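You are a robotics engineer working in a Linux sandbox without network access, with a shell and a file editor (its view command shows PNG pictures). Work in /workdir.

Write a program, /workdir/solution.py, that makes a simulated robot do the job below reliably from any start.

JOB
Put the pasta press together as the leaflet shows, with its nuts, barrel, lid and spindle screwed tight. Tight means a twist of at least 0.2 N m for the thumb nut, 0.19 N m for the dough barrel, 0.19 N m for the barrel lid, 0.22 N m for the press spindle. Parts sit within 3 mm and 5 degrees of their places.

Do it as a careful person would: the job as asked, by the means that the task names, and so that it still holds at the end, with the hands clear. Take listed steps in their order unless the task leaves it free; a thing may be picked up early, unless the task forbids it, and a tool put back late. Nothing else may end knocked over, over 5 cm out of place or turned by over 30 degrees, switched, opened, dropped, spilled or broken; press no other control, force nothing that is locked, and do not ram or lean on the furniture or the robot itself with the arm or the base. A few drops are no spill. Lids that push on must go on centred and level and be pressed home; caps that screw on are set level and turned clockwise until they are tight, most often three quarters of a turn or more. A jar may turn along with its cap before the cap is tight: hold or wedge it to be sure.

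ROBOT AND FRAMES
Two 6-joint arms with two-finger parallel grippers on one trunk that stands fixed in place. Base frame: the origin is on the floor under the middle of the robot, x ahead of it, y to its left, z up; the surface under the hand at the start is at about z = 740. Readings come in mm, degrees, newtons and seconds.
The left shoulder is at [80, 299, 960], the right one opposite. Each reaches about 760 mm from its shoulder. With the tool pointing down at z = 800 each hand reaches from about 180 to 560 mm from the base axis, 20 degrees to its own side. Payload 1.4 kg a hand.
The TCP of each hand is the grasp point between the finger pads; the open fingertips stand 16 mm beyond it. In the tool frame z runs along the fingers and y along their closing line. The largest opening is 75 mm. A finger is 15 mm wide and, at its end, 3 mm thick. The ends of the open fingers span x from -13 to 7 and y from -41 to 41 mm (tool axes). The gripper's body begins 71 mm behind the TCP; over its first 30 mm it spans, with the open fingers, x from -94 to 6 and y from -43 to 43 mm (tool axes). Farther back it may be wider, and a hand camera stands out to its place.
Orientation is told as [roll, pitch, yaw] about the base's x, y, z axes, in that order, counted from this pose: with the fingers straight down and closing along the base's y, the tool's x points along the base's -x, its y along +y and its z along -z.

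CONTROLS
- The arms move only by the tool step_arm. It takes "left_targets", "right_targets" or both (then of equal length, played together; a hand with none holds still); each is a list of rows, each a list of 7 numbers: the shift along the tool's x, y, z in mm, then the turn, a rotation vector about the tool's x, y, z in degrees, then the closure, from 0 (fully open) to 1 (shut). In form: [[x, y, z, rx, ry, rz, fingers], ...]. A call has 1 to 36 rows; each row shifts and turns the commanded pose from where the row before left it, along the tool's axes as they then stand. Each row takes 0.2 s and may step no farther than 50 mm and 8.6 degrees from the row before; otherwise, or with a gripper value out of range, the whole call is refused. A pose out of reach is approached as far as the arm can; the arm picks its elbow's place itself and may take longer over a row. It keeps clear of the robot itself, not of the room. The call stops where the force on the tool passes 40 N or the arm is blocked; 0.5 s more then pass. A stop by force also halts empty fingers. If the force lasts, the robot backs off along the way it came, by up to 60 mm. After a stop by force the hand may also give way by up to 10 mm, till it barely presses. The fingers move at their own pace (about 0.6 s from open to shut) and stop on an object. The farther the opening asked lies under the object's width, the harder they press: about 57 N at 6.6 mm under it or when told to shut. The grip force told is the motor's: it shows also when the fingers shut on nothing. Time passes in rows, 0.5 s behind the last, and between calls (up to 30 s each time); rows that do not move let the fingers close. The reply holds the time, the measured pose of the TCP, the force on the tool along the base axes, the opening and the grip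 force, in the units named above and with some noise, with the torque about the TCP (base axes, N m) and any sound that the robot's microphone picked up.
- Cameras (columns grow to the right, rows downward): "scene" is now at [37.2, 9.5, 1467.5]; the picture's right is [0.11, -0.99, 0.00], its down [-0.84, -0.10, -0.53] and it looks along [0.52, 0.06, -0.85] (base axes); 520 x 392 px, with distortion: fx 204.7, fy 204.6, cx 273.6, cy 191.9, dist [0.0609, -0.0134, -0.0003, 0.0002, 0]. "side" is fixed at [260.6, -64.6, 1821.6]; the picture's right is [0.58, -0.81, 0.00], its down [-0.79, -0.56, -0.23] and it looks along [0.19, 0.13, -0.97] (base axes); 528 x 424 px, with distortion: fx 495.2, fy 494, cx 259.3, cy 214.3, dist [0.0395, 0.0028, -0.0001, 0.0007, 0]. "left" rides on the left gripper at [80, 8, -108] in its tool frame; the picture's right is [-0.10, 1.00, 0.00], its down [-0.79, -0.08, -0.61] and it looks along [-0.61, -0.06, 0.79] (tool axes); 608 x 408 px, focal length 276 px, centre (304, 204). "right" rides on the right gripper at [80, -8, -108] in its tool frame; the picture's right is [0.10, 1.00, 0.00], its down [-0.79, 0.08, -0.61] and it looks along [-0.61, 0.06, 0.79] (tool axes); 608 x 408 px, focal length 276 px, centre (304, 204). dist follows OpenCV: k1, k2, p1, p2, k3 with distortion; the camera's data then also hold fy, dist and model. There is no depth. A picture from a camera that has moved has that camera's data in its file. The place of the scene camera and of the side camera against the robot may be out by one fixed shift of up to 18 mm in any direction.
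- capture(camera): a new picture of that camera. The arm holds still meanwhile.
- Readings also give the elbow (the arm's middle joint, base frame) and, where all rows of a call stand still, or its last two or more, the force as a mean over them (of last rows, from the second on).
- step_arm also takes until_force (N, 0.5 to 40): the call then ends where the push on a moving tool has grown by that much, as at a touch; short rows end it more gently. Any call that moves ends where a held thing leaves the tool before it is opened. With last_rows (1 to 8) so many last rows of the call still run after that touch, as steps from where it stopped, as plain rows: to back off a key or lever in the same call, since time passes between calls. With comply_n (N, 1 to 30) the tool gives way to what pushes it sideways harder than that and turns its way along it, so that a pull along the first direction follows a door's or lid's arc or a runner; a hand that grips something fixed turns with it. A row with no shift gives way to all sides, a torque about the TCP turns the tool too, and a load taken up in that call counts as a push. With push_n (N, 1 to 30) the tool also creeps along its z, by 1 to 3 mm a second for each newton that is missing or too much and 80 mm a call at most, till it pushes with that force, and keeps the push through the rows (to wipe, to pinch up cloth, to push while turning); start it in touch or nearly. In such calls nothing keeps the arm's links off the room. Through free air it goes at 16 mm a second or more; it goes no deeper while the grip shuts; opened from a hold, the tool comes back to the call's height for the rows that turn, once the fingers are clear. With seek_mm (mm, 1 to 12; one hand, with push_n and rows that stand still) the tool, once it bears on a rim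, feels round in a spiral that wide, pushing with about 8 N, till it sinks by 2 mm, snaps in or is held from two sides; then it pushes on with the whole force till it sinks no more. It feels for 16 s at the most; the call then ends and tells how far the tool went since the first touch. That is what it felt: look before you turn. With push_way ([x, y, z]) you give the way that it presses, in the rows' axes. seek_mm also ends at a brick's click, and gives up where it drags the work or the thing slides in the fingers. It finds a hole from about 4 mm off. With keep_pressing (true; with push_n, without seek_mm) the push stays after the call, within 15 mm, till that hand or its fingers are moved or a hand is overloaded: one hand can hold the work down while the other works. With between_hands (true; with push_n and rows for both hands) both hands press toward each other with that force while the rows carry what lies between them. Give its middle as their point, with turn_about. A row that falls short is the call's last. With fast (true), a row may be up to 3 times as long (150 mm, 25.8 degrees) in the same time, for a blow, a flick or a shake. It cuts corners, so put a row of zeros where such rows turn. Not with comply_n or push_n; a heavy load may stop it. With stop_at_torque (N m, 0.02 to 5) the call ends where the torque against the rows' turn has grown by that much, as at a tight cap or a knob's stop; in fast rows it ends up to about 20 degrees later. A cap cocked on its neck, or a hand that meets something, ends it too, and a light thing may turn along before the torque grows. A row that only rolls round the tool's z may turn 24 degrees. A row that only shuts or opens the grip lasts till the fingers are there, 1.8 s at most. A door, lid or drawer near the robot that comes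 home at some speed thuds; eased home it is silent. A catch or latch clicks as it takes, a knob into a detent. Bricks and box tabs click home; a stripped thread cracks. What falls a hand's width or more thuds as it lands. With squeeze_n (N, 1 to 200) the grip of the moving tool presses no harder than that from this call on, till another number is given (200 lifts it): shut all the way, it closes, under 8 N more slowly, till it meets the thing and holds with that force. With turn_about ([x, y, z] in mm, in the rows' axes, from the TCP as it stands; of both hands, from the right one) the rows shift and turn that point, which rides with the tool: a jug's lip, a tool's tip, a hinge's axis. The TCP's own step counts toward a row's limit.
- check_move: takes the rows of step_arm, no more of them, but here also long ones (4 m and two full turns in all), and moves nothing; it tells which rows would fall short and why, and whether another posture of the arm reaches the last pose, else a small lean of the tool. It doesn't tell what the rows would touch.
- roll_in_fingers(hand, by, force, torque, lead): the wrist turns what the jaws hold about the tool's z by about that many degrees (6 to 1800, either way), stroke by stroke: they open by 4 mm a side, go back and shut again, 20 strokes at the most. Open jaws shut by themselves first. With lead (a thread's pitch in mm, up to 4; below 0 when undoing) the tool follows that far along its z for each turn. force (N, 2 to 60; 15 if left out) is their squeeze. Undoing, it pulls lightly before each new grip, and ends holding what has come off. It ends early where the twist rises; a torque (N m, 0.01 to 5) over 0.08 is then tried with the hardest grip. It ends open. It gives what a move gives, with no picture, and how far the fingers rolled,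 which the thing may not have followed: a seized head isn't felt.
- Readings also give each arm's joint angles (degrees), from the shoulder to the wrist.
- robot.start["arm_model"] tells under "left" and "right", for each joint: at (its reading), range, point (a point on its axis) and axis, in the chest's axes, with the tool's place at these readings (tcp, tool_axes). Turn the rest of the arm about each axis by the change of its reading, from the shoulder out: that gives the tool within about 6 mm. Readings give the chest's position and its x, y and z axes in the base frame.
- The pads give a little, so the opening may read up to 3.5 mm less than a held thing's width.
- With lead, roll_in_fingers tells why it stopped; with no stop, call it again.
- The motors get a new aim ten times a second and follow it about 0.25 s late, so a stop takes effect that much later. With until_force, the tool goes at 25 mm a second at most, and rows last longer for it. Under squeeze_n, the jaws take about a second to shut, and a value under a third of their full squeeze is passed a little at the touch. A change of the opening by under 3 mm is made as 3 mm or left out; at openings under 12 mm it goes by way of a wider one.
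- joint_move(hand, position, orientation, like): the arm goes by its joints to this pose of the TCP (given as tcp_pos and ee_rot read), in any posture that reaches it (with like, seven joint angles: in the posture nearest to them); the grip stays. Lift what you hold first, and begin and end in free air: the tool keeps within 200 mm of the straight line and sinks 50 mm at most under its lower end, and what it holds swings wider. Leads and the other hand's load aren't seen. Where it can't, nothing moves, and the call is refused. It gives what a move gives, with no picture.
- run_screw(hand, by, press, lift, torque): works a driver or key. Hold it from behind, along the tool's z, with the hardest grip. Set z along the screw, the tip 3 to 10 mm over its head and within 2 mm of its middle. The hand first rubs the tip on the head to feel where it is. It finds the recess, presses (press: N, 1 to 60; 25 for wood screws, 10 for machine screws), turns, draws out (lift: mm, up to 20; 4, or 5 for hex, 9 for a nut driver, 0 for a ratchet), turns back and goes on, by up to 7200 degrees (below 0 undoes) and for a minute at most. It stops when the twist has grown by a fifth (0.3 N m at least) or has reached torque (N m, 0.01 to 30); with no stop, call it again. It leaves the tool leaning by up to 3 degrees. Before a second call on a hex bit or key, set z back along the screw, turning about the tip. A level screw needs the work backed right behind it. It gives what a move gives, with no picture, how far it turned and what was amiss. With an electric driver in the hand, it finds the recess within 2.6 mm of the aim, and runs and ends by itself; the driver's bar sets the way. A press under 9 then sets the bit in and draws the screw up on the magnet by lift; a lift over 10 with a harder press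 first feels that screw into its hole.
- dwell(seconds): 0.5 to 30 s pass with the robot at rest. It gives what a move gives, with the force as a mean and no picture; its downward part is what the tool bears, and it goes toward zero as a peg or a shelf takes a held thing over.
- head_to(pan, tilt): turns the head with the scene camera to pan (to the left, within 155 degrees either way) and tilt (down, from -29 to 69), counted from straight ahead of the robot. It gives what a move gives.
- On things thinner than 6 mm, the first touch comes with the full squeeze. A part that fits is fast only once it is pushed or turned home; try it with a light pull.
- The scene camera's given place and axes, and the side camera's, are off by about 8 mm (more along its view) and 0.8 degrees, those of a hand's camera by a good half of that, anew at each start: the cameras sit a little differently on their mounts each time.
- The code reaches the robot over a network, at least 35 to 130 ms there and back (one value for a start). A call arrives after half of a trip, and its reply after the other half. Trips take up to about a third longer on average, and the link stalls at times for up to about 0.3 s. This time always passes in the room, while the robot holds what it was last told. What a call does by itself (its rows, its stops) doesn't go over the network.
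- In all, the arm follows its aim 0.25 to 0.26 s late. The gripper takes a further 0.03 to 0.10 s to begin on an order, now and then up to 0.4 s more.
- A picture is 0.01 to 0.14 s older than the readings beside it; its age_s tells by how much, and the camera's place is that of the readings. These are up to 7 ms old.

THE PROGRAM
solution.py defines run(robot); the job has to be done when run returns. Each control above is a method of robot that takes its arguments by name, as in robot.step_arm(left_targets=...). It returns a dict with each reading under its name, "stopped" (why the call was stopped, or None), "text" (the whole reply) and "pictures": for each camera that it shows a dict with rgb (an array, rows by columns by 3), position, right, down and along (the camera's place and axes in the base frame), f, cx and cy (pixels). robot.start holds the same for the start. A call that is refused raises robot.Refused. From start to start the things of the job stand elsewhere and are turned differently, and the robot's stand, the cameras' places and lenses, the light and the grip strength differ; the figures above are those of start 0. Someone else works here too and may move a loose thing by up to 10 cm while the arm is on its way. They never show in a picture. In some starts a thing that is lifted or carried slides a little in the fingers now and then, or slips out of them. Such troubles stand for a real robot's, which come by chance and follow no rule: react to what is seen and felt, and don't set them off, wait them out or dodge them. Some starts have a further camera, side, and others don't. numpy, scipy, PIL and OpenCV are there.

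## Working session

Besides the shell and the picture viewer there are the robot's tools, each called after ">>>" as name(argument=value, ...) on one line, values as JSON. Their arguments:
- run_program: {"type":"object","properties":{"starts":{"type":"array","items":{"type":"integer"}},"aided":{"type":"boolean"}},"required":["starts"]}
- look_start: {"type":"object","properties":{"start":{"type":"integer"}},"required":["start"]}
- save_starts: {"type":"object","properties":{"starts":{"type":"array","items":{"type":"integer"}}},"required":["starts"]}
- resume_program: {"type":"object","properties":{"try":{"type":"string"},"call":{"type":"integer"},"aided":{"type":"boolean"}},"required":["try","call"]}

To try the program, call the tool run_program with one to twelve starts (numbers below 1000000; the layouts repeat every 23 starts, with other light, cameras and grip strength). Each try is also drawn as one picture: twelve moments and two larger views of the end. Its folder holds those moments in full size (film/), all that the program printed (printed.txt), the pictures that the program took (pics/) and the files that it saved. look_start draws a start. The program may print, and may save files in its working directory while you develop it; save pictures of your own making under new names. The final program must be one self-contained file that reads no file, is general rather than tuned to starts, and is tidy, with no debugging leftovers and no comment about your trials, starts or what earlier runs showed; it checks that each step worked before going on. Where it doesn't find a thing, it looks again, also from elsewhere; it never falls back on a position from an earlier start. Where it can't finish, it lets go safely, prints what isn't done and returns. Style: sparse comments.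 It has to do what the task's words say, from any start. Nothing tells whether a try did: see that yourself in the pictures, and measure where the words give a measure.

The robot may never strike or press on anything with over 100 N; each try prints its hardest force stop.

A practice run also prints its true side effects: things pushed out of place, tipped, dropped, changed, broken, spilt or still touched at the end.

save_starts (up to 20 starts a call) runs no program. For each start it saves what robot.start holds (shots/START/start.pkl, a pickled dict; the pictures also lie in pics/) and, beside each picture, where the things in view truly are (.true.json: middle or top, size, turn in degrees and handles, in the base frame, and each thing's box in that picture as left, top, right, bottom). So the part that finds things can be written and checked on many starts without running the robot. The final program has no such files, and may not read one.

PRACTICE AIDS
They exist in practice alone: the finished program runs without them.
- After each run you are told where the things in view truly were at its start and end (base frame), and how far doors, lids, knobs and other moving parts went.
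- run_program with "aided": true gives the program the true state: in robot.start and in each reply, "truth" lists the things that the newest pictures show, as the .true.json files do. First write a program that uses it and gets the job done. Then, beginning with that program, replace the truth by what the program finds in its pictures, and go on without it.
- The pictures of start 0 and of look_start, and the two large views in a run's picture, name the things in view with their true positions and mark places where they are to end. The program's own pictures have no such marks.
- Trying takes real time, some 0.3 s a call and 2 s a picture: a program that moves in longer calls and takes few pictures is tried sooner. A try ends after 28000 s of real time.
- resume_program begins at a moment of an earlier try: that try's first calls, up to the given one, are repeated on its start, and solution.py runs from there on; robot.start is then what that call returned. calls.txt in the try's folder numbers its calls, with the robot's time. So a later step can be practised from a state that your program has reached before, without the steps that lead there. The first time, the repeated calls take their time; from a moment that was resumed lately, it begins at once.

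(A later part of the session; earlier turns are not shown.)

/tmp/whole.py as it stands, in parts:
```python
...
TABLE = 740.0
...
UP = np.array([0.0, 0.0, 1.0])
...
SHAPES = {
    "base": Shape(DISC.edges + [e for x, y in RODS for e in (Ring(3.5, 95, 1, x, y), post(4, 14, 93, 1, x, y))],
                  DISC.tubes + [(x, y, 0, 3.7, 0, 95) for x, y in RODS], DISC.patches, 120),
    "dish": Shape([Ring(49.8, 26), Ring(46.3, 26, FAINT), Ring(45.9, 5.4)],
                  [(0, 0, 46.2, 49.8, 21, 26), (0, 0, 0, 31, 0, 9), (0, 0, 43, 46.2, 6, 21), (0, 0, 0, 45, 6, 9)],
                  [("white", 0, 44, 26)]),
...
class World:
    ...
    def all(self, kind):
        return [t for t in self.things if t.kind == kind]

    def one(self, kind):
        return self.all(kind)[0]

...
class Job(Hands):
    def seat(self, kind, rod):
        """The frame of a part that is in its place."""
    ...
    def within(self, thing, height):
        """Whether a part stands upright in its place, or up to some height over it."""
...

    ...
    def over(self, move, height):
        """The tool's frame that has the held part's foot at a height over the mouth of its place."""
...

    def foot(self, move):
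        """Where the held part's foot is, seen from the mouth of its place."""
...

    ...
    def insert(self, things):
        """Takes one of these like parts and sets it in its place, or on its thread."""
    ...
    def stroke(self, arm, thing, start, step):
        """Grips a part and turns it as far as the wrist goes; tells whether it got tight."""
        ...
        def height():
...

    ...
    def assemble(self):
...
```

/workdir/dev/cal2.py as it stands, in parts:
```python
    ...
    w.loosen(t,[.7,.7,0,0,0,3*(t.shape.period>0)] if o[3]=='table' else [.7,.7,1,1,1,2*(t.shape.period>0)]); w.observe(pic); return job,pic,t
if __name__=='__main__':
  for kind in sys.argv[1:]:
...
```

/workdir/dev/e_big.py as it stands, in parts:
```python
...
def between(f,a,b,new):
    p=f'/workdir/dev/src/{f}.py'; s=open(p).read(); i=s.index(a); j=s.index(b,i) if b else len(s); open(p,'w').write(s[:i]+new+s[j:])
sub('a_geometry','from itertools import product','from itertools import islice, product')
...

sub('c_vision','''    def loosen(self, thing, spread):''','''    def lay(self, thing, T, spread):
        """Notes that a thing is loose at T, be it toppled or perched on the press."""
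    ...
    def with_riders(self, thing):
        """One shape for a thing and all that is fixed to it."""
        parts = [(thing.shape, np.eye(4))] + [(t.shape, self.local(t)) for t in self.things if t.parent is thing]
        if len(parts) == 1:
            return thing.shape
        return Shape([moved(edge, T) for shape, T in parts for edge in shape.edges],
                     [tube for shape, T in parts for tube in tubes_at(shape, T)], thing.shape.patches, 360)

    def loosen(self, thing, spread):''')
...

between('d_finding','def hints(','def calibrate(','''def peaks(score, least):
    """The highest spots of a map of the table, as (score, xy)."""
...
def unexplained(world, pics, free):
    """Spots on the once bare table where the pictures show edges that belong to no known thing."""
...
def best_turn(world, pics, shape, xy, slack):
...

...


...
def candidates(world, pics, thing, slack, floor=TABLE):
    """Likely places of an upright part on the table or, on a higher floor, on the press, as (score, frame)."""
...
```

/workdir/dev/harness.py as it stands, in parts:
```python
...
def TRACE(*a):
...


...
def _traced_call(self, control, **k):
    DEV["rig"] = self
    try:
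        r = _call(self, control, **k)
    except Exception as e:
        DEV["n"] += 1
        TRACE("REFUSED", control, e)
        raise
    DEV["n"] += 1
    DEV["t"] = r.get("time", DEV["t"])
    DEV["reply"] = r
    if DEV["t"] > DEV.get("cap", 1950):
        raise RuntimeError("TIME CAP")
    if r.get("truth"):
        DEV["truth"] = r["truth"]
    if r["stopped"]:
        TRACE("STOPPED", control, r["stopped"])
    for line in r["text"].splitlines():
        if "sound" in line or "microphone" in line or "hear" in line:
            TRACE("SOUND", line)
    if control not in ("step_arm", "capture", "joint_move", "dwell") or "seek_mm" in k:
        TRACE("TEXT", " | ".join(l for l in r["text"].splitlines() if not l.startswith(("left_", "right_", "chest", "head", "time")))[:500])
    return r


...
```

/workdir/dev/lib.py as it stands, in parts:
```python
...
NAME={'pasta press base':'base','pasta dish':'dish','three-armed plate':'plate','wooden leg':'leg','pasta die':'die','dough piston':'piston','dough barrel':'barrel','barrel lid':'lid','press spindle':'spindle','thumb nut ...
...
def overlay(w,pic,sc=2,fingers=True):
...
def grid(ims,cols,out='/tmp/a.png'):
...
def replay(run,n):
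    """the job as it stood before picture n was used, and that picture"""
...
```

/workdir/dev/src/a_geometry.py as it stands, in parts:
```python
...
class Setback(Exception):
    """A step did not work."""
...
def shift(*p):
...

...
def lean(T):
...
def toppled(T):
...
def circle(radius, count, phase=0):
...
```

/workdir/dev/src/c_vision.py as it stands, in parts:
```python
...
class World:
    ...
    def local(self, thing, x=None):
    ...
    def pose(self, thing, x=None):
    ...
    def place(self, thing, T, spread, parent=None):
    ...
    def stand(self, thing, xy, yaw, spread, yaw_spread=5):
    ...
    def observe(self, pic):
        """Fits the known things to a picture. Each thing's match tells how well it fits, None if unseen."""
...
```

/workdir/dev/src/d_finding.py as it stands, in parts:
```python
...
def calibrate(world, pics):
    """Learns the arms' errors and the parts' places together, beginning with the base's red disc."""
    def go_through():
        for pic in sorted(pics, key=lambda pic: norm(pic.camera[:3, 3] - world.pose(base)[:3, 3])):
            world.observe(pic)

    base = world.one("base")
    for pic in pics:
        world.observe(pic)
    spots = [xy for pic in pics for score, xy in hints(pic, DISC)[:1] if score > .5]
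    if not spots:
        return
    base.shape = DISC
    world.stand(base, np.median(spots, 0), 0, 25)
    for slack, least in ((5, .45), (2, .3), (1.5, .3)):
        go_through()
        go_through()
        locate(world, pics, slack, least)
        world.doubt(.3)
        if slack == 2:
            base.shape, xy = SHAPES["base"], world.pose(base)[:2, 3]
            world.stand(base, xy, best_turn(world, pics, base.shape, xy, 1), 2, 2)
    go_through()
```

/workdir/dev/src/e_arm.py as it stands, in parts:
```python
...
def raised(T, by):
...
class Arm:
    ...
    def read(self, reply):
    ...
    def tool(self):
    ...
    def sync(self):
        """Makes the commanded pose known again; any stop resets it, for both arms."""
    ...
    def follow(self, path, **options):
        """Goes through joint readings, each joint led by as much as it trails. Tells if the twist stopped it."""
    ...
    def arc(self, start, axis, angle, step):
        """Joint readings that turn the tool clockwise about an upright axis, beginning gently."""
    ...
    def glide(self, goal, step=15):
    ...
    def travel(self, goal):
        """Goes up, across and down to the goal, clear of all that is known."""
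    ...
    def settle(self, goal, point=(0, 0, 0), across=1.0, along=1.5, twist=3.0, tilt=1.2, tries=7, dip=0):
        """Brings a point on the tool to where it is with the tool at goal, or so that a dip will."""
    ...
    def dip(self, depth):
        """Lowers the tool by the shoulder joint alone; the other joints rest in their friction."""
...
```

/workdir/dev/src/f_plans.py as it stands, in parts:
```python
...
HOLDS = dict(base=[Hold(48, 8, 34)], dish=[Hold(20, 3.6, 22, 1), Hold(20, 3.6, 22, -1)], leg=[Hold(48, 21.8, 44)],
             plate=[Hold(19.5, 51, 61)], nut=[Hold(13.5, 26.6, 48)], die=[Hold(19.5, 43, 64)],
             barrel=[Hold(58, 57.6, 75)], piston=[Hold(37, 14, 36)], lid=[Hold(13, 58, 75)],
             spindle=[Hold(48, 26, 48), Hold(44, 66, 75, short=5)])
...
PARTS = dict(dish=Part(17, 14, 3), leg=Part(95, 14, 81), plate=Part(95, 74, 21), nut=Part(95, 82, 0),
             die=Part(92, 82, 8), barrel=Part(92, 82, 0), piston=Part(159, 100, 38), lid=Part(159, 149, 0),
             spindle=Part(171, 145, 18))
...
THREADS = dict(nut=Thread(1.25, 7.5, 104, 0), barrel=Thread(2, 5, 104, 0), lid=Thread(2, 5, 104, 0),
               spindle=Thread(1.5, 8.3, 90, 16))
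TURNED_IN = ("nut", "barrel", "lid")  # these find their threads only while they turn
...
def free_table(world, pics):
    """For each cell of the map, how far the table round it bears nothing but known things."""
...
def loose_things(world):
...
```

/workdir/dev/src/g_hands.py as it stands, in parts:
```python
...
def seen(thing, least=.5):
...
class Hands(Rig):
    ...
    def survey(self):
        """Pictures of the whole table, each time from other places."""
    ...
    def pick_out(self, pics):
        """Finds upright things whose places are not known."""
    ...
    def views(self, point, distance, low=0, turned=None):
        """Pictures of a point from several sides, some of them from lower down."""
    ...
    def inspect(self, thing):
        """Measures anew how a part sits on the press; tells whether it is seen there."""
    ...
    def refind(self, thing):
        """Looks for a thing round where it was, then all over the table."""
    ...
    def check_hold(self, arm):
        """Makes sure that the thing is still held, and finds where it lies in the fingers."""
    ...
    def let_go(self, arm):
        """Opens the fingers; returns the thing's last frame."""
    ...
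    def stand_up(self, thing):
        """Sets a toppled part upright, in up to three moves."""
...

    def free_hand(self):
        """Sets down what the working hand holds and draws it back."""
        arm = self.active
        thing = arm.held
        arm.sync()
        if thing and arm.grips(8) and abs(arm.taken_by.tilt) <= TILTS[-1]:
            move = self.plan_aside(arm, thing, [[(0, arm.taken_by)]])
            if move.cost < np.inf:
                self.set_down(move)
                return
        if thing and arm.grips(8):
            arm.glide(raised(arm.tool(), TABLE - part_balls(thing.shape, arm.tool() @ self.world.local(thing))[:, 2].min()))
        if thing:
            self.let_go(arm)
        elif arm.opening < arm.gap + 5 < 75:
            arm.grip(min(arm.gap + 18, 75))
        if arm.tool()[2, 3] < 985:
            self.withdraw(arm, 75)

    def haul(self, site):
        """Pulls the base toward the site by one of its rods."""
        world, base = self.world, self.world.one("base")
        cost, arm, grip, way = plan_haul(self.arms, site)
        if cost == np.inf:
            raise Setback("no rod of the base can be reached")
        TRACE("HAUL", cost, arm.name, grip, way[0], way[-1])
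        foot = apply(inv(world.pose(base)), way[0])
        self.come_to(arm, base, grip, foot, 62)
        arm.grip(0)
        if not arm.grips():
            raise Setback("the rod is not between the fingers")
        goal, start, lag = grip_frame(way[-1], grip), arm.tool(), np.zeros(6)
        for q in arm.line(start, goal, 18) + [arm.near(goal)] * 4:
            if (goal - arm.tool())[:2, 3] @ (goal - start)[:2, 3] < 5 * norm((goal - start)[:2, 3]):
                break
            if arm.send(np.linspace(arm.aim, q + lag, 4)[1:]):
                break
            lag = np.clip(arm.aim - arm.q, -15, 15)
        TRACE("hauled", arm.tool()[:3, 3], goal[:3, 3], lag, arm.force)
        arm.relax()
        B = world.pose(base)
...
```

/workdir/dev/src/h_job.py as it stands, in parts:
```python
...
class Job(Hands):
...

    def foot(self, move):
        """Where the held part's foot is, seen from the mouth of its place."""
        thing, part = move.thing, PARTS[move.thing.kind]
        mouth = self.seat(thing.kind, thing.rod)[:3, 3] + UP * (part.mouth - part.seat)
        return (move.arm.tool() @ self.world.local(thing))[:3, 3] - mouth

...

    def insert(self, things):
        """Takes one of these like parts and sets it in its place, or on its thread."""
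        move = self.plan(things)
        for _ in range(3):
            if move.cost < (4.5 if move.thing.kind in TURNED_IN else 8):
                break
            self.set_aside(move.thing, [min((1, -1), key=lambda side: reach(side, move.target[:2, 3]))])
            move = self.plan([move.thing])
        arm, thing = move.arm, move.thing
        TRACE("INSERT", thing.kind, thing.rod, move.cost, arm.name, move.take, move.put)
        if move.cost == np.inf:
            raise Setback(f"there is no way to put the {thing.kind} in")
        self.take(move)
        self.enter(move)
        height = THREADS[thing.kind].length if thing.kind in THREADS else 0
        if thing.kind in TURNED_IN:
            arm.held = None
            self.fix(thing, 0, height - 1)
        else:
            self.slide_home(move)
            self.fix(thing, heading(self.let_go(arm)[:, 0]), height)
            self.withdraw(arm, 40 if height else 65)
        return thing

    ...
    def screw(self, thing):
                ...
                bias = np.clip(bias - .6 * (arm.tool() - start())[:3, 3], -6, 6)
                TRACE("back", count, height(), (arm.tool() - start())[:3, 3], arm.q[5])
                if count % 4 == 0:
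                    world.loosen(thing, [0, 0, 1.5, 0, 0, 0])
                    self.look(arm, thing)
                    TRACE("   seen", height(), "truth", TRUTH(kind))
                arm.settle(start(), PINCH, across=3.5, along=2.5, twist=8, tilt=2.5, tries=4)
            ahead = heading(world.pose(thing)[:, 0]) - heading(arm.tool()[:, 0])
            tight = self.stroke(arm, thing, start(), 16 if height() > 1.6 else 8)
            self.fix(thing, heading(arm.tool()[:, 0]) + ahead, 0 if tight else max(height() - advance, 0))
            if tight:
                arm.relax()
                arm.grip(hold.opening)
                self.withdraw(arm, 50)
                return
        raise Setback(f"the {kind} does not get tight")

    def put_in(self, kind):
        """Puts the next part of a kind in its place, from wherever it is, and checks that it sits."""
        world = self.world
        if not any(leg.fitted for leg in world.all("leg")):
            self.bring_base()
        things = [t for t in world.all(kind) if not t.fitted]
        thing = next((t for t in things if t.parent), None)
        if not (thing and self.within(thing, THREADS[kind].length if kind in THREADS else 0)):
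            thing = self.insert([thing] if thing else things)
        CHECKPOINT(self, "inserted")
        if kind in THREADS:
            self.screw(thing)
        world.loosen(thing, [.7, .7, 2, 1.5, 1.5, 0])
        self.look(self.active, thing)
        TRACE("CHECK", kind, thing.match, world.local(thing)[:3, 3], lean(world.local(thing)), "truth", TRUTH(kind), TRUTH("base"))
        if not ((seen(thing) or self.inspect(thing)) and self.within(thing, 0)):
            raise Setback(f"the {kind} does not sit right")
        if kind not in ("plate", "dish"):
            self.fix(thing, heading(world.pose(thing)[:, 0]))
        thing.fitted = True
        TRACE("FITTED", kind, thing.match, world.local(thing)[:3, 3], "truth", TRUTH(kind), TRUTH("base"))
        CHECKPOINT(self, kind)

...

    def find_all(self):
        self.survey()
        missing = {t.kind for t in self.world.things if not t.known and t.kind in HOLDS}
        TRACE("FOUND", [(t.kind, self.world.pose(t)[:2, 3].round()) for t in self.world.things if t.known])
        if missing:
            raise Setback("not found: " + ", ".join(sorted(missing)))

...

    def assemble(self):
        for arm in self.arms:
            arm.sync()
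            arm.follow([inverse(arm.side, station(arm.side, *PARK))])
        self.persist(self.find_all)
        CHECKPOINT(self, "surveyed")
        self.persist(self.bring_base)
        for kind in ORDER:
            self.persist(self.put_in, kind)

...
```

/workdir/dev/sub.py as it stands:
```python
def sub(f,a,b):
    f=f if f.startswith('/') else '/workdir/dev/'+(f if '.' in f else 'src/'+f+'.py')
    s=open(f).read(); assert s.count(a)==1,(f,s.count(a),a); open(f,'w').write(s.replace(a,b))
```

```bash
cd /workdir/dev; sed -n '/def survey/,/def sight/p' src_bak3/g_hands.py; cat fake.py; cat lib.py; cat t6.py; cat reg.py
```

```text
    def survey(self):
        """Looks over the whole table, each time from other places, and finds what is not known."""
        world, pics = self.world, []
        change = np.array([-15, 20, 0, 12, 3]) * (0, 1, -1)[self.rounds % 3]
        self.rounds += 1
        for arm in self.arms:
            self.use(arm)
            arm.opening = 75
            for pose in SURVEY + [PARK]:
                arm.travel(station(arm.side, *(pose + change)))
                pics.append(arm.look() if self.free is None else self.look(arm))
        if self.free is None:
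            calibrate(world, pics)
            if world.one("base").known:
                self.free = free_table(world, pics)
        else:
            self.pick_out(pics)

    def pick_out(self, pics):
        world = self.world
        missing = [t for t in world.things if not t.known]
        locate(world, pics, 2)
        found = [t for t in missing if t.known]
        for pic in pics if found else ():
            world.observe(pic)
        world.strangers = [s for s in world.strangers if all(gaps_to(world, t, np.array(s[:2])) > 30 for t in found)]
        TRACE("picked out", [(t.kind, t.known and self.world.pose(t)[:2, 3]) for t in missing])

    def views(self, arm, point, distance, turned=None):
        """Pictures of a point from several sides."""
        self.use(arm)
        arm.opening, tubes = 75, obstacles(self.world)
        for aside in (0, -40, 40, -80, 80):
            R = pointing(heading(point - shoulder(arm.side)) + aside)
            T = frame(R, point - distance * R @ GAZE)
            if reach(arm.side, T[:2, 3]) > 215:
                q = arm.near(T)
                if clearance(arm.balls(q, self.world.tool(arm.side, q, np.zeros(6)), 75), tubes) > 12:
                    arm.travel(T)
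                    yield self.look(arm, turned)

    def nearest_arm(self, point):
        return min(self.arms, key=lambda arm: reach(arm.side, point[:2]) - 90 * (arm is self.active))

    def inspect(self, thing):
        """Measures anew how a part sits on the press; tells whether it is seen there."""
        top = apply(self.world.pose(thing), UP * thing.shape.height)
        self.world.loosen(thing, [1, 1, 3, 2, 2, 4 * (thing.shape.period > 0)])
        for _ in self.views(self.nearest_arm(top), top, 60 + .5 * (TABLE + 160 - top[2]), thing):
            if seen(thing):
                return True
        return False

    def refind(self, thing):
        """Looks for a thing round where it was, then all over the table."""
        last, pics = np.r_[self.world.pose(thing)[:2, 3], TABLE], []
        thing.known = False
        for pic in self.views(self.nearest_arm(last), last, 285):
            pics.append(pic)
            if len(pics) > 1:
                self.pick_out(pics)
            if thing.known:
                return
        self.survey()
        if not thing.known:
            raise Setback(f"the {thing.kind} was not found")

    def sight(self, arm, thing, spread=0):
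"""fake.py layout [fault rate] : runs /workdir/solution.py (any build) on an ideal robot with stubbed sight"""
import runpy,os,sys,shutil,random
sys.path.insert(0,'/workdir/dev'); import lib, numpy as np, cv2
L=int(sys.argv[1]); RATE=float(sys.argv[2]) if len(sys.argv)>2 else 0; random.seed(L)
shutil.rmtree(f'/tmp/fake{L}',ignore_errors=True); os.makedirs(f'/tmp/fake{L}'); os.chdir(f'/tmp/fake{L}')
M=runpy.run_path('/workdir/solution.py'); G=M['turn'].__globals__; globals().update({k:v for k,v in G.items() if not k.startswith('__')})
rgb=cv2.imread('/workdir/shots/0/pics/000_left.png')[:,:,::-1].copy(); JOB=[]
init=Job.__init__
def _init(self,r): JOB.append(self); init(self,r)
Job.__init__=_init
class Robot:
    class Refused(Exception): pass
    def __init__(s):
        s.cmd={h:station(v,*PARK) for h,v in SIDES.items()}; s.q={h:inverse(v,s.cmd[h]) for h,v in SIDES.items()}; s.gap=dict(left=75,right=75); s.t=0; s.tw=0; s.n=0; s.turning=0; s.start=s.reply()
    def reply(s,stopped=None,**k):
        r=dict(time=s.t,stopped=stopped,text='',pictures={},**k)
        for h,v in SIDES.items():
            T=forward(v,s.q[h]); r[h+'_tcp_pos']=T[:3,3].tolist(); r[h+'_ee_rot']=Rotation.from_matrix(T[:3,:3]@DOWN).as_euler('xyz',degrees=True).tolist()
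            q=s.q[h]; r[h+'_joint angles']=[-v*q[0],q[1],0,q[2],q[3],90-v*q[4],-v*q[5]]
            r.update({h+'_finger_gap':s.gap[h],h+'_gripper_force':0,h+'_force':[0,0,0],h+'_moment':[0,0,s.tw]})
        return r
    def go(s,h,pulse=False):
        q=inverse(SIDES[h],s.cmd[h])
        if q is None: return
        lag=(Arm.TRAIL+Arm.drag(q))*(1.25 if pulse else 1); d=q+[0,.3+.4*s.turning,.15,0,0,0]-s.q[h]; s.q[h]=s.q[h]+np.sign(d)*np.maximum(abs(d)-lag,0)*(.6 if pulse else 1)
    def step_arm(s,left_targets=None,right_targets=None,fast=False,stop_at_torque=None,**o):
        h,rows=('left',left_targets) if left_targets else ('right',right_targets); assert 0<len(rows)<=36; arm=JOB[0].arms[h=='right']
        s.n+=bool(stop_at_torque); s.turning=bool(stop_at_torque)
        for i,r in enumerate(rows):
            assert norm(r[:3])<=50*(1+2*fast) and norm(r[3:6])<=8.6*(1+2*fast) and 0<=r[6]<=1,r
            s.cmd[h]=s.cmd[h]@nudge(np.array(r[:6])); s.go(h,sys._getframe(3+('TRACE' in G)*2).f_code.co_name=='pulse'); s.t+=.2
            s.gap[h]=75*(1-r[6]) if r[6]<1 else (arm.taken_by.hold.width-.5 if s.gap[h]>0 and random.random()>RATE/30 else 0)
            if r[6]<1: s.tw=0
            if stop_at_torque and s.n%5==0 and i>len(rows)/2: s.tw=1; return s.reply('torque')
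        s.t+=.5; return s.reply()
    def joint_move(s,hand,position,orientation):
        s.cmd[hand]=frame(Rotation.from_euler('xyz',orientation,degrees=True).as_matrix()@DOWN,position); s.go(hand); return s.reply()
    def capture(s,camera): return dict(stopped=None,text='',pictures={camera:dict(rgb=rgb,f=276.,cx=304,cy=204)})
    def dwell(s,seconds): return s.reply()
def observe(w,pic):
    pic.prepare(*w.cameras(pic,w.x))
    for t in w.things: t.match=.2 if t is JOB[0].busy and random.random()<RATE else .9
World.observe=observe; World.find_heading=lambda *a:None
def calibrate(w,pics):
    src=lib.world_of(L)
    for pic in pics: w.observe(pic)
    for t,u in zip(w.things,src.things):
        if u.known: w.place(t,src.pose(u),np.zeros(6))
def free_table(w,pics):
    free=np.ones(MAP_SIZE,np.uint8); cells=map_cells(); free[cells[...,0]<165]=0; free[cells[...,0]>760]=0
    return CELL*cv2.distanceTransform(np.pad(free,1),cv2.DIST_L2,5)[1:-1,1:-1]
def locate(w,pics,*a,**k):
    for t in w.things:
        if not t.known and t.kind!='holder' and random.random()<.8:
            T=w.pose(t); w.stand(t,SITE[-1]+np.random.normal(size=2)*8 if t.kind=='base' and SITE and norm(SITE[-1]-T[:2,3])<90 else T[:2,3] if not t.parent else (400,250),heading(T[:,0]),1)
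def verdict(w,scenes,shape,xy,yaw,slack): return -norm(xy-w.pose(w.one('base'))[:2,3]),xy,yaw
SITE=[]; _ps=plan_site
def plan_site(*a): SITE.append(_ps(*a)); return SITE[-1]
G.update(plan_site=plan_site,calibrate=calibrate,free_table=free_table,locate=locate,verdict=verdict)
r=Robot(); M['run'](r); print('sim time',round(r.t))
import glob,pickle,sys,time
_src=''.join(open(f).read() for f in sorted(glob.glob('/workdir/dev/src/[a-z]_*.py')))
open('/tmp/whole.py','w').write(_src)
exec(compile(_src,'/tmp/whole.py','exec'))
TR=[]
def TRACE(*a): TR.append(a)
np.set_printoptions(legacy="1.25")
np.set_printoptions(precision=2,suppress=True,linewidth=190)
NAME={'pasta press base':'base','pasta dish':'dish','three-armed plate':'plate','wooden leg':'leg','pasta die':'die','dough piston':'piston','dough barrel':'barrel','barrel lid':'lid','press spindle':'spindle','thumb nut':'nut','spindle holder':'holder'}
def read_pose(r,h): return frame(Rotation.from_euler('xyz',r[h+'_ee_rot'],degrees=True).as_matrix()@DOWN,r[h+'_tcp_pos'])
def truth_of(t):
    xy=np.array(t['centre'][:2],float)
    if 'plate' in t['name']: xy+=(rz(t['yaw'])@[0,-17.5,0])[:2]
    return NAME.get(t['name']),xy,t['yaw']
def load_old(d):
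    log=pickle.load(open(d+'/log.pkl','rb')); pics=[]; truth={}
    for n,k,r in log:
        if 'left_tcp_pos' in r: last=r
        for t in r.get('truth',[]): truth[t['name'],tuple(t['centre'][:2])]=t
        if n=='capture' and k['camera'] in SIDES:
            h=k['camera']; s=SIDES[h]; q=inverse(s,read_pose(last,h)); c=k['cmd'][h]
            pics.append(Picture(r['pictures'][h],s,q,q-inverse(s,frame(c[1],c[0])),last[h+'_finger_gap']))
    return pics,[truth_of(t) for t in truth.values() if t['name'] in NAME]
def overlay(w,pic,sc=2,fingers=True):
    im=cv2.resize(np.uint8(pic.image[:,:,::-1]),None,fx=sc,fy=sc,interpolation=cv2.INTER_CUBIC)
    for t,X,u,n,_ in w.outlines(pic,[None]*fingers+list(w.scene(pic)),w.x):
        for p in u: cv2.circle(im,tuple(int(v) for v in (p+.5)*sc),1 if sc>1.4 else 0,(0,255,0) if t is None or (t.match or 0)>=.5 else (255,0,255),-1)
    return im
def grid(ims,cols,out='/tmp/a.png'):
    ims=ims+[ims[0]*0]*(-len(ims)%cols); cv2.imwrite(out,np.vstack([np.hstack(ims[i:i+cols]) for i in range(0,len(ims),cols)]))
import json
def layout(s):
    T={}
    for f in glob.glob(f'/workdir/shots/{s}/pics/*.true.json'):
        d=json.load(open(f)); d=d if isinstance(d,list) else d.get('things',d)
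        for t in d: T[t['name'],tuple(t['centre'][:2])]=t
    return list(T.values())
def world_of(s):
    w=World()
    for t in layout(s):
        if t['name'] in NAME:
            k,xy,yaw=truth_of(t); th=[u for u in w.all(k) if not u.known]
            if th: w.stand(th[0],xy,yaw,1)
    return w
class FakeRobot: pass
def restore(path):
    d=pickle.load(open(path,'rb')); job=Job.__new__(Job); job.world=w=World(); job.arms=[Arm(job,n) for n in SIDES]
    def un(v):
        if not (isinstance(v, tuple) and len(v) == 2 and isinstance(v[0], str)):
            return v
        return Grip(*v[1][:2], Hold(*v[1][2])) if v[0] == "grip" else (w.things if v[0] == "thing" else job.arms)[v[1]]
    for o,state in [(w,d["world"]),(job,d["job"]),*zip(w.things,d["things"]),*zip(job.arms,d["arms"])]: vars(o).update({k:un(v) for k,v in state.items()})
    w.P=np.float64(w.P); return job,d
def replay(run,n):
    """the job as it stood before picture n was used, and that picture"""
    run=f'/workdir/runs/{run}'; job,d=restore(f'{run}/st/{n:04d}.pkl'); side,q,lag,gap,f=d['pic']
    pic=Picture(dict(rgb=cv2.imdecode(d['png'],1),f=f,cx=304,cy=204),side,q,lag,gap); job.truth=d['truth']
    return job,pic
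def SHOW(*a): pass
def CHECKPOINT(*a): pass
from lib import *
for s in map(int,sys.argv[1:]):
    pics,truth=load_old(f'../runs/008_start{s}'); pics=[p for p in pics if p.gap>70]; w=World(); t0=time.time(); TR.clear()
    calibrate(w,pics)
    est=[(t.kind,w.pose(t)) for t in w.things if t.known]
    A=np.array([[T[:2,3],min((xy for k2,xy,_ in truth if k2==k),key=lambda p:norm(p-T[:2,3]))] for k,T in est])
    good=norm(A[:,0]-A[:,1],axis=1)<25; m=A[good].mean(0); a,b=A[good,0]-m[0],A[good,1]-m[1]; th=np.degrees(np.arctan2((a[:,0]*b[:,1]-a[:,1]*b[:,0]).sum(),(a*b).sum()))
    al=lambda p:(np.asarray(p)-m[0])@rz(th)[:2,:2].T+m[1]; err=norm(al(A[:,0])-A[:,1],axis=1)
    ye={k:round(wrap(heading(T[:,0])+th-[y for k2,_,y in truth if k2==k][0],SHAPES[k].period),1) for k,T in est if SHAPES[k].period}
    print(s,'t',round(time.time()-t0),'missing',[t.kind for t in w.things if not t.known],'gauge',m[1]-m[0],round(th,2),'err',err.max().round(1),[(k,e.round(1)) for (k,_),e in zip(est,err) if e>1.5],{k:float(v) for k,v in ye.items()})
    continue
    for t in TR:
        if t[0]=='candidate':
            hit=[i for i,(k,xy,_) in enumerate(truth) if k==t[1] and norm(al(t[3])-xy)<12]
            if hit: tp[t[1],hit[0]]=max(tp.get((t[1],hit[0]),0),t[2])
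            else:
                near=min(truth,key=lambda u:norm(al(t[3])-u[1])); key=t[1]+'@'+(near[0] if norm(al(t[3])-near[1])<45 else str(t[3].round())); fp[key]=max(fp.get(key,0),t[2])
    print('    low true',[(k[0],float(v)) for k,v in sorted(tp.items(),key=lambda kv:kv[1])[:4]],'high false',[(k,float(v)) for k,v in sorted(fp.items(),key=lambda kv:-kv[1])[:4]])
from lib import *
import re
for d in sorted(glob.glob('/workdir/runs/034*')):
    L=open(d+'/out.txt').read().splitlines(); run=d.split('/')[-1]; done=set()
    for i,l in enumerate(L):
        if 'SETBACK' in l and 'where it was' in l and l.split('SETBACK')[1] not in done:
            done.add(l.split('SETBACK')[1]); n=int([x for x in L[:i] if ' look ' in x][-1].split()[1][1:])
            job,pic=replay(run,n); t=job.busy; xy=job.world.pose(t)[:2,3]; job.world.observe(pic)
            tr=min((norm(truth_of(u)[1]-xy) for u in job.truth if NAME.get(u['name'])==t.kind),default=99)
            print(f'{run[9:]}:{n} {t.kind} {t.match or 0:.2f} off {tr:.0f}',end=' | ')
print()
for run,n in [('034_start12',750),('034_start15',748),('034_start5',642),('034_start10',907)]:
    job,pic=replay(run,n); w=job.world; t=job.busy; w.loosen(t,[.7,.7,.7,1,1,3]); w.find_heading(pic,t); w.observe(pic); print(round(t.match,2),end=' ')
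print()
```

```bash
cd /workdir/dev; cat > e.py <<'E'
from sub import sub
def between(f,a,b,new):
    p=f'/workdir/dev/src/{f}.py'; s=open(p).read(); i=s.index(a); j=s.index(b,i) if b else len(s); open(p,'w').write(s[:i]+new+s[j:])
sub('c_vision','for t in self.things if t.parent is thing]','for t in self.things if t.parent is thing and t.known]')
sub('g_hands','elif arm.opening < arm.gap + 5 < 75:','elif not arm.opening:')
H='h_job'
between(H,'    def foot(self, move)','    def insert(','''    def foot(self, arm):
        """Where the held part's foot is, seen from the mouth of its place."""
        thing, part = arm.held, PARTS[arm.held.kind]
        mouth = self.seat(thing.kind, thing.rod)[:3, 3] + UP * (part.mouth - part.seat)
        return (arm.tool() @ self.world.local(thing))[:3, 3] - mouth

    def entered(self, arm):
        *off, height = self.foot(arm)
        return norm(off) < 6 and height < (-3.5 if arm.held.kind in TURNED_IN else -7.5)

    def check_both(self, arm):
        """Makes sure of the held part and of the press under it."""
        base = self.world.one("base")
        self.check_hold(arm)
        if base.match is not None and base.match < .35:
            raise Setback("the base is not where it was")

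    def line_up(self, move, offset):
        arm, thing = move.arm, move.thing
        for count in range(4):
            self.check_both(arm)
            q = arm.q
            if arm.settle(shift(*offset, 0) @ self.over(move, 0), self.world.local(thing)[:3, 3], across=.9, along=2.5,
                          twist=.7 if thing.kind == "plate" else 12, dip=5) and (count or q is arm.q):
                return

    def enter(self, move):
        """Lowers the held part into the mouth of its place; if it lands on the rim, tries round about."""
        world, arm, thing = self.world, move.arm, move.thing
        arm.travel(self.over(move, 22))
        world.loosen(world.one("base"), [.5, .5, 0, 0, 0, .3])
        self.check_both(arm)
        for offset in [(0, 0), (0, 0), *circle(2, 6)[[0, 3, 1, 4, 2, 5]]]:
            arm.glide(self.over(move, 6), step=8)
            self.line_up(move, offset)
            TRACE("before", self.foot(arm))
            arm.dip(self.foot(arm)[2] + 8)
            TRACE("peck", thing.kind, offset, self.foot(arm), "lean", lean(arm.tool() @ world.local(thing)), arm.aim - arm.q)
            if thing.kind == "dish":
                return
            roll = arm.q[5]
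            if thing.kind in TURNED_IN:
                self.stroke(arm, thing, self.over(move, -11), 16)
                self.check_hold(arm)
            elif self.foot(arm)[2] > -8:
                arm.dip(12)
            TRACE("then", self.foot(arm))
            if self.entered(arm):
                return
            if thing.kind in TURNED_IN:
                arm.follow(arm.arc(arm.tool(), self.seat(thing.kind, thing.rod)[:3, 3], roll - arm.q[5], 16), fast=True)
                arm.glide(raised(arm.tool(), 10))
        raise Setback(f"the {thing.kind} does not go in")

    def slide_home(self, move):
        arm, part = move.arm, PARTS[move.thing.kind]
        while (depth := -self.foot(arm)[2]) < part.guided - 3:
            arm.glide(self.over(move, -min(depth + 20, part.guided)), step=7)
            TRACE("slide", self.foot(arm), arm.aim - arm.q)
            if -self.foot(arm)[2] < depth + 2:
                break
        if part.guided == part.mouth - part.seat:
            arm.dip(np.clip(self.foot(arm)[2] + part.guided + 3, 2, 12))
            TRACE("home", self.foot(arm), arm.aim - arm.q)

''')
sub(H,'16 if height() > 1.6 else 8)','16 if height() > (1.6 if count else 4.5) else 8)')
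sub(H,'''        if not (thing and self.within(thing, THREADS[kind].length if kind in THREADS else 0)):''',
'''        if not (thing and self.within(thing, THREADS[kind].length + 3 if kind in THREADS else 0)):''')
sub(H,'''        if not ((seen(thing) or self.inspect(thing)) and self.within(thing, 0)):
''','''        if not (seen(thing, .62) and self.within(thing, 0) or self.inspect(thing) and self.within(thing, 0)):
''')
between(H,'    def find_all(self)','    def assemble(','''    def free_hand(self):
        """A part that is already in the mouth of its place is left there."""
        arm = self.active
        if arm.held and self.entered(arm):
            arm.sync()
            self.let_go(arm)
        super().free_hand()

    def recover(self):
        """Frees the hand, finds the press and the part in work again, and stands up what has toppled."""
        world, base = self.world, self.world.one("base")
        self.free_hand()
        if self.busy:
            middle = np.r_[world.pose(base)[:2, 3], TABLE + 50]
            if not (base.known and any(seen(base, .55) for _ in islice(self.views(middle, 190), 2))):
                self.refind(base)
            if self.busy is not base and not self.busy.fitted:
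                self.refind(self.busy)
        for thing in loose_things(world):
            self.stand_up(thing)

    def find_all(self):
        world, pics = self.world, self.survey()
        if self.free is None:
            calibrate(world, pics)
            if world.one("base").known:
                self.free = free_table(world, pics)
        else:
            self.pick_out(pics)
        missing = {t.kind for t in world.things if not t.known and t.kind in HOLDS}
        TRACE("FOUND", [(t.kind, world.pose(t)[:2, 3].round()) for t in world.things if t.known])
        if missing:
            raise Setback("not found: " + ", ".join(sorted(missing)))

    def persist(self, step, *arguments):
        """Does a step, and anew after a setback."""
        for attempt in range(9):
            try:
                if attempt:
                    self.recover()
                return step(*arguments)
            except Setback as setback:
                print("Setback:", setback)
                TRACE("SETBACK", setback)
        raise Setback("too many setbacks")

''')
E
python e.py; sed -i 's/DEV.get("cap", 1950)/DEV.get("cap", 2300)/' harness.py
cd ../runs; grep -h " look " 035*/out.txt | grep -o "base:[0-9.]*" | sort | uniq -c | awk '{split($2,a,":"); b=int(a[2]*10); h[b]+=$1} END{for(k=0;k<=10;k++) print k/10,h[k]}' | tr '\n' ';'; echo; grep -h -A0 "SETBACK" 034*/out.txt 035*/out.txt | sed 's/.*SETBACK//' | sort | uniq -c | sort -rn; grep -h "stroke" 035_start50/out.txt | head -5; cd ../dev; time python t6.py 0 1 2 3 4 5
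```

```text
0 12;0.1 108;0.2 35;0.3 7;0.4 1;0.5 21;0.6 64;0.7 282;0.8 599;0.9 482;1 38;
     87 --
      8  the spindle is not where it was
      8  the base does not come to its site
      8  the barrel is not where it was
      7  the nut is not where it was
      7  no posture comes near the goal
      6  there is no way to put the piston in
      5  the spindle was not found
      5  the plate is not between the fingers
      5  the barrel was not found
      5  a spindle was not found
      4  the base is not where it was
      3  the nut does not go in
      3  the dish is not where it was
      2  the spindle does not sit right
      2  the right arm was stopped: stopped in row 5 (right hand): the held thing left the tool; the commanded pose is now the measured one
      2  the left arm was stopped: stopped in row 4 (left hand): the held thing left the tool; the commanded pose is now the measured one
      2  the barrel does not sit right
      1  the spindle does not go in
      1  the right arm was stopped: stopped in row 8 (right hand): the held thing left the tool; the commanded pose is now the measured one
      1  the right arm was stopped: stopped in row 4 (right hand): the held thing left the tool; the commanded pose is now the measured one
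      1  the right arm was stopped: stopped in row 26 (right hand): the held thing left the tool; the commanded pose is now the measured one
      1  the right arm was stopped: stopped in row 11 (right hand): the held thing left the tool; the commanded pose is now the measured one
      1  the plate is not where it was
      1  the piston does not sit right
      1  the fingers missed the nut
      1  the fingers missed the barrel
      1  the die is not where it was
      1  the barrel does not go in
      1  not found: dish
656s #432 stroke [-0.35  1.54 17.84] 98.27 [ 0.   -1.29  1.09 -1.76  0.24  1.48] [-0.21 -0.06  0.09] 25.4
668s #439 stroke [ 0.52  0.12 18.21] 96.86 [-0.23 -1.83  1.03 -1.02  0.76  2.68] [ 0.03 -0.37  0.06] 25.1
677s #441 stroke [-1.09  2.02 17.12] 97.16 [-0.52 -1.78  0.85 -0.78  0.82  2.38] [ 0.01 -0.34  0.1 ] 25.7
686s #443 stroke [-1.09  1.93 18.15] 97.05 [-0.52 -1.47  0.79 -0.84  0.81  2.49] [-0.03 -0.38  0.12] 25.9
696s #445 stroke [-0.11  0.33 16.16] 96.75 [-0.33 -1.71  0.88 -0.9   0.66  2.79] [ 0.16 -0.42  0.08] 25.1
0 t 31 missing [] gauge [-8.68 -0.12] 0.28 err 1.0 [] {'base': 0.0, 'plate': 0.5, 'die': 0.4, 'spindle': 0.1}
1 t 31 missing [] gauge [-4.09 -3.78] -0.18 err 1.0 [] {'base': -0.5, 'plate': 0.5, 'die': 0.5, 'spindle': -35.2}
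2 t 34 missing [] gauge [-5.89 -1.93] -0.07 err 1.6 [('spindle', 1.6)] {'base': -0.3, 'plate': -0.2, 'die': 0.3, 'spindle': -0.8}
3 t 32 missing [] gauge [ 4.66 -4.82] -0.23 err 1.1 [] {'base': 0.2, 'plate': 0.2, 'die': -0.2, 'spindle': 0.2}
4 t 32 missing [] gauge [ 7.18 -3.33] 0.13 err 1.5 [] {'base': 0.2, 'plate': 0.1, 'die': -0.2, 'spindle': 0.4}
5 t 32 missing [] gauge [ 0.03 -0.08] 0.03 err 1.5 [('nut', 1.5)] {'base': -0.1, 'plate': -0.3, 'die': 0.0, 'spindle': -0.8}
real	3m14.480s
user	4m8.577s
sys	0m2.048s
```

```bash
cd /workdir/dev; cat > e.py <<'E'
from sub import sub
sub('d_finding','''            base.shape, xy = SHAPES["base"], world.pose(base)[:2, 3]
            world.stand(base, xy, best_turn(world, pics, base.shape, xy, 1), 2, 2)
''','''            base.shape = SHAPES["base"]
            for thing in (t for t in world.things if t.known and t.shape.period):
                xy = world.pose(thing)[:2, 3]
                world.stand(thing, xy, best_turn(world, pics, thing.shape, xy, 1), 2, 2)
''')
E
python e.py; (python t6.py 1 6 7 8 > /tmp/o1 2>&1 &) ; python t6.py 9 10 11 ; sleep 30; cat /tmp/o1; ls ../runs | sed 's/_start.*//' | uniq -c | tr '\n' ' '
```

```text
9 t 55 missing [] gauge [ 4.89 -4.06] -0.12 err 1.3 [] {'base': -0.3, 'plate': 0.4, 'die': -0.1, 'spindle': -0.2}
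10 t 52 missing [] gauge [ 0.71 -1.39] 0.07 err 1.3 [] {'base': -0.3, 'plate': -0.2, 'die': 0.4, 'spindle': 0.3}
11 t 50 missing [] gauge [7.59 5.89] 0.51 err 1.0 [] {'base': 0.1, 'plate': 0.4, 'die': -0.3, 'spindle': -0.5}
1 t 49 missing [] gauge [-4.09 -3.75] -0.21 err 1.0 [] {'base': -0.5, 'plate': 0.5, 'die': 0.4, 'spindle': 1.3}
6 t 55 missing [] gauge [-6.42  0.17] 0.02 err 0.9 [] {'base': -0.3, 'plate': 0.5, 'die': 0.3, 'spindle': -0.0}
7 t 46 missing [] gauge [ 2.21 -2.9 ] -0.18 err 1.3 [] {'base': -0.0, 'plate': -0.3, 'die': -0.2, 'spindle': 0.8}
8 t 35 missing [] gauge [ 0.88 -1.16] -0.15 err 1.8 [('spindle', 1.8)] {'base': 0.3, 'plate': 0.4, 'die': -0.0, 'spindle': 0.4}
      1 003       1 004       3 005       3 006       2 007      12 008       2 009       3 010       3 011       1 012       1 013       2 014       1 015       1 016       1 017       1 018       1 019       1 020       1 021       1 022       1 023       1 024       1 025       1 026       1 027       1 028       1 029       1 030       1 031      12 032      12 033      12 034      12 035 
```

```bash
cd /workdir/dev; grep -n -A45 "#7[01][0-9] .*SETBACK\|#72[0-9] .*SETBACK" ../runs/035_start63/out.txt | grep -v settle | cut -c1-200 | head -60; grep -n "#11[6-9][0-9] \|#12[01][0-9] " ../runs/035_start52/out.txt | grep -v settle | cut -c1-200 | head -40
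```

```text
776:1346s #725 SETBACK the spindle is not where it was
777-1354s #730 look holder:0.91
778-1357s #732 look holder:0.92
779-1357s #732 picked out [('spindle', False)]
780-1363s #734 look base:0.82 leg:1.00 holder:0.92
781-1363s #734 picked out [('spindle', False)]
782-1370s #736 look holder:0.90
783-1370s #736 picked out [('spindle', False)]
784-1379s #738 look holder:0.92
785-1379s #738 picked out [('spindle', False)]
786-1388s #742 look 
787-1393s #744 look base:0.59 dish:0.30 leg:0.93 leg:0.72 plate:0.96 nut:0.73 nut:0.66 lid:0.29
788-1398s #746 look 
789-1400s #748 look 
790-1402s #750 look 
791-1406s #752 look 
792-1409s #754 look base:0.91 dish:0.94 leg:0.78 plate:0.83 nut:0.81 barrel:1.00 lid:0.94
793-1412s #756 look base:0.86 dish:0.87 leg:1.00 leg:0.93 plate:0.86 nut:0.79 nut:0.82 nut:0.78 barrel:1.00 lid:0.96
794-1414s #758 look base:0.87 dish:0.89 leg:1.00 plate:0.85 nut:0.74 nut:0.84 barrel:1.00 lid:0.97
795-1419s #760 look 
796-1424s #764 look base:0.64 holder:0.97
797-1428s #766 look base:0.86 dish:0.76 leg:0.73 plate:0.81 nut:0.74 lid:0.71 holder:0.95
798-1433s #768 look holder:0.91
799-1435s #770 look holder:0.80
800-1437s #772 look holder:0.83
801-1441s #774 look holder:0.93
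802-1444s #776 look base:0.69 dish:0.87 leg:0.81 leg:0.97 plate:0.94 nut:0.90 nut:0.92 nut:0.90 barrel:1.00 lid:0.97 holder:0.94
803-1447s #778 look base:0.74 dish:0.84 leg:0.83 leg:0.92 plate:0.97 nut:0.90 nut:0.92 barrel:1.00 lid:0.97 holder:0.93
804-1450s #780 look base:0.71 dish:0.85 leg:0.91 leg:0.92 plate:0.85 nut:0.95 nut:0.89 barrel:1.00 lid:0.99
805-1456s #782 look holder:0.82
806-1456s #782 picked out [('spindle', False)]
807-1456s #782 SETBACK the spindle was not found
808-1465s #785 look holder:0.90
809-1468s #787 look holder:0.91
810-1468s #787 picked out [('spindle', False)]
811-1474s #789 look base:0.78 leg:0.98 holder:0.91
812-1474s #789 picked out [('spindle', False)]
813-1481s #791 look holder:0.89
814-1481s #791 picked out [('spindle', False)]
815-1490s #793 look holder:0.91
816-1490s #793 picked out [('spindle', False)]
817-1500s #797 look base:0.83 dish:0.97 leg:1.00 plate:0.88 nut:0.79
818-1504s #799 look base:0.95 dish:0.90 leg:0.97
819-1508s #801 look 
820-1511s #803 look 
821-1513s #805 look holder:0.98
1205:1670s #1161 look base:0.80 dish:0.99 leg:0.93 nut:0.93
1206:1671s #1163 look base:0.78 leg:0.88 nut:0.88
1210:1674s #1166 look base:0.83 nut:0.89
1213:1675s #1167 take nut pinch at [-0.18  0.22  7.21] lean [-0.2   0.52  0.07]
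1214:1676s #1168 gap 24.9 58.3
1215:1678s #1170 look base:0.86 leg:0.93 nut*:0.87
1216:1678s #1170 held 0.87 [-0.56  0.31 20.99] [-0.79  0.46  0.  ] 24.9 truth (446,-140 z36-50 yaw-122 tilt0) (352,-35 z82-96 yaw-46 tilt0)
1217:1681s #1171 STOPPED step_arm stopped in row 11 (right hand): the held thing left the tool; the commanded pose is now the measured one
1218:1681s #1171 SOUND heard: thud
1219:1681s #1171 send stopped [] [ 0.8 -0.1 -0.4] [-0.01  0.    0.01]
1220:1682s #1172 SETBACK the right arm was stopped: stopped in row 11 (right hand): the held thing left the tool; the commanded pose is now the measured one
1221:1690s #1178 look base:0.70 dish:0.89 leg:0.76 leg:0.74 plate:0.66 nut:0.90 nut:0.18 spindle:0.87
1222:1693s #1180 look base:0.76 dish:0.77 leg:0.72 leg:0.61 plate:0.54 nut:0.91 nut:0.34 spindle:0.87 holder:0.85
1223:1693s #1180 picked out [('nut', array([ 432.11, -106.92]))]
1224:1693s #1180 INSERT nut 2 0.74 right Grip(yaw=26.096446366278965, tilt=0, hold=Hold(pinch=13.5, width=26.6, opening=48, wall=0, short=0)) Grip(yaw=130.0510503226497, tilt=0, hold=Hold(pinch=13.5, 
1225:1698s #1182 look base:0.84 dish:0.90 leg:0.73 plate:0.32 nut:0.78 nut:0.20
1226:1698s #1182 SETBACK the nut is not where it was
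1227:1708s #1187 look base:0.84 dish:0.77 leg:0.64 leg:0.57 plate:0.52 nut:0.76 barrel:0.95 piston:0.98
1228:1716s #1190 look base:0.90 dish:0.77 leg:0.79 leg:0.88 plate:0.63 nut:0.89 barrel:0.98 piston:0.90 lid:0.95 spindle:0.93
1229:1716s #1190 picked out [('nut', array([ 311.71, -176.15]))]
1230:1716s #1190 INSERT nut 2 0.73 right Grip(yaw=26.198608315085608, tilt=0, hold=Hold(pinch=13.5, width=26.6, opening=48, wall=0, short=0)) Grip(yaw=130.0582282553467, tilt=0, hold=Hold(pinch=13.5, 
1231:1723s #1192 look base:0.92 dish:0.91 leg:0.68 plate:0.37 nut:0.77 nut:0.92
1232:1725s #1194 look base:0.83 dish:0.84 leg:0.65 plate:0.34 nut:0.88 nut:0.86
1235:1726s #1196 look base:0.96 dish:0.97 leg:0.76 nut:0.91
1241:1730s #1200 take nut pinch at [-0.58  0.4   6.89] lean [ 0.14 -0.38 -0.31]
1242:1732s #1201 gap 25.8 57.7
1243:1733s #1203 look base:0.88 dish:0.92 leg:0.71 plate:0.22 nut:0.71 nut*:0.92
1244:1733s #1203 held 0.92 [-0.53  0.17 20.88] [-0.24  0.64  0.  ] 25.8 truth (306,-175 z36-50 yaw76 tilt0) (352,-35 z82-96 yaw-46 tilt0)
1245:1739s #1205 look base:0.98 dish:0.88 leg:0.51 plate:0.61 nut*:0.91
1246:1739s #1205 held 0.91 [-0.54  0.15 20.93] [ 0.27  0.58 -0.01] 25.8 truth (249,15 z119-134 yaw180 tilt1) (352,-35 z82-96 yaw-46 tilt0)
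1247:1740s #1207 look base:0.99 dish:0.92 leg:0.53 plate:0.62 nut*:0.96
1248:1740s #1207 held 0.96 [-0.55  0.1  20.98] [0.11 0.91 0.01] 25.8 truth (249,14 z102-117 yaw-179 tilt1) (352,-35 z82-96 yaw-46 tilt0)
1253:1743s #1211 look base:1.00 dish:0.88 leg:0.54 plate:0.64 nut*:0.94
1254:1743s #1211 held 0.94 [-0.54  0.12 20.98] [0.03 1.07 0.01] 25.8 truth (251,15 z101-116 yaw-180 tilt1) (352,-35 z82-96 yaw-46 tilt0)
1256:1745s #1212 peck nut (0, 0) [0.4  0.77 4.15] [-0.01 -1.62 -3.43] lean 1.21 [ 0.    1.74 -0.26  0.16 -0.02  0.04]
1257:1749s #1213 stroke [-0.19  0.41 18.75] 96.68 [-0.34 -1.17  0.79 -1.2   0.54  1.97] [ 0.23 -0.36  0.12] 25.8
1258:1749s #1214 look base:0.84 dish:0.85 leg:0.92 leg:0.65 plate:0.48 nut:0.67 nut*:0.93
1259:1749s #1214 held 0.93 [-0.43  0.1  21.04] [-0.04  1.85  0.01] 25.8 truth (249,15 z89-103 yaw5 tilt0) (352,-35 z82-96 yaw-46 tilt0)
1260:1749s #1214 then [ 0.81 -0.63 -8.47]
1261:1749s #1214 CHECKPOINT inserted
```

```bash
cd /workdir/dev; cat > t27.py <<'E'
from lib import *
def load(run,ns):
    job,_=replay(run,ns[0]); w=job.world; pics=[]
    ck=sorted(glob.glob(f'/workdir/runs/{run}/ck_*.pkl'))[0]; job.free=pickle.load(open(ck,'rb'))['job']['free']
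    for n in ns:
        _,pic=replay(run,n); w.observe(pic); pics.append(pic)
    return job,w,pics
if __name__=='__main__':
  for run,ns,kind in [('035_start63',[730,732],'spindle'),('035_start63',[730,732,734,736,738],'spindle'),('035_start63',[742,744,746,748,750,752,754,756,758,760,764,766,768,770,772,774,776,778,780,782],'spindle'),('035_start52',[1178,1180],'nut'),('035_start52',[1187,1190],'nut')]:
    job,w,pics=load(run,ns); t=[t for t in w.all(kind) if not t.known][0]; t0=time.time()
    print(run,ns[:2],[(round(s,2),xy) for s,xy in unexplained(w,pics,job.free)],round(time.time()-t0,1))
    print('   cand',[(round(s,2),T[:3,3]) for s,T in sorted(candidates(w,pics,t,2),key=best_first)][:4],round(time.time()-t0,1))
    print('   truth',[(u['centre'],u['tilt'],u['yaw']) for u in job.truth if NAME.get(u['name'])==kind])
  job,w,pics=load('035_start63',[730,732,736,738]); grid([overlay(w,p,1) for p in pics]+[overlay(w,p,1) for p in load('035_start52',[1178,1180,1182,1187])[2] for w in [load('035_start52',[1178])[1]]],2)
E
python t27.py
```

```text
035_start63 [730, 732] [(0.46, array([ 724., -364.])), (0.38, array([ 480., -620.])), (0.23, array([ 616., -596.])), (0.22, array([712.,  30.])), (0.21, array([ 710., -266.])), (0.21, array([710., -44.])), (0.2, array([810., 172.])), (0.19, array([710.,  76.]))] 0.0
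   cand [(0.21, array([ 465.52, -611.72,  740.  ])), (0.18, array([ 683.72, -353.02,  740.  ])), (0.15, array([ 538.05, -656.02,  740.  ])), (0.13, array([ 692.  , -337.99,  740.  ]))] 0.6
   truth [([732.0, -364.0, 753.0], 90, 80.0)]
035_start63 [730, 732] [(0.59, array([ 724., -362.])), (0.38, array([ 480., -620.])), (0.29, array([ 714., -268.])), (0.27, array([ 608., -606.])), (0.23, array([ 712., -176.])), (0.23, array([ 712., -144.])), (0.22, array([712.,  30.])), (0.21, array([710., -44.]))] 0.1
   cand [(0.22, array([ 723.75, -106.55,  740.  ])), (0.21, array([ 465.52, -611.72,  740.  ])), (0.15, array([ 538.05, -656.02,  740.  ])), (0.14, array([370.69, -74.67, 740.  ]))] 1.4
   truth [([732.0, -364.0, 753.0], 90, 80.0)]
035_start63 [742, 744] [(0.62, array([ 730., -364.])), (0.46, array([716.,  94.])), (0.43, array([ 614., -600.])), (0.4, array([712., -22.])), (0.38, array([710., -94.])), (0.37, array([ 458., -630.])), (0.35, array([ 708., -186.])), (0.3, array([ 538., -528.]))] 0.3
   cand [(0.13, array([ 679.73, -346.02,  740.  ])), (0.12, array([ 730.04, -113.19,  740.  ])), (0.12, array([ 678.22, -345.44,  740.  ])), (0.12, array([ 819.41, -528.96,  740.  ]))] 5.3
   truth [([732.0, -364.0, 753.0], 90, 80.0)]
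035_start52 [1178, 1180] [(0.34, array([ 424., -104.])), (0.23, array([ 720., -262.])), (0.23, array([ 292., -174.])), (0.19, array([398., 352.])), (0.17, array([478., 348.])), (0.16, array([170., 334.])), (0.16, array([168., 302.])), (0.12, array([200., -64.]))] 0.0
   cand [(0.66, array([ 432.53, -106.53,  740.  ])), (0.66, array([ 432.91, -106.15,  740.  ]))] 0.2
   truth [([305.0, -175.0, 747.0], 0, 76.0), ([428.0, -105.0, 747.0], 180, -162.0), ([352.0, -35.0, 829.0], 0, -46.0)]
035_start52 [1187, 1190] [(0.3, array([ 310., -178.])), (0.14, array([162., -68.])), (0.13, array([ 160., -280.])), (0.12, array([160., -16.])), (0.12, array([736.,  60.])), (0.11, array([ 168., -218.])), (0.09, array([212., -84.]))] 0.0
   cand [(0.63, array([ 312., -176.,  740.])), (0.63, array([ 312., -176.,  740.])), (0.0, array([346.75,  62.75, 740.  ]))] 0.2
   truth [([305.0, -175.0, 747.0], 0, 76.0), ([428.0, -105.0, 747.0], 180, -162.0), ([352.0, -35.0, 829.0], 0, -46.0)]
```

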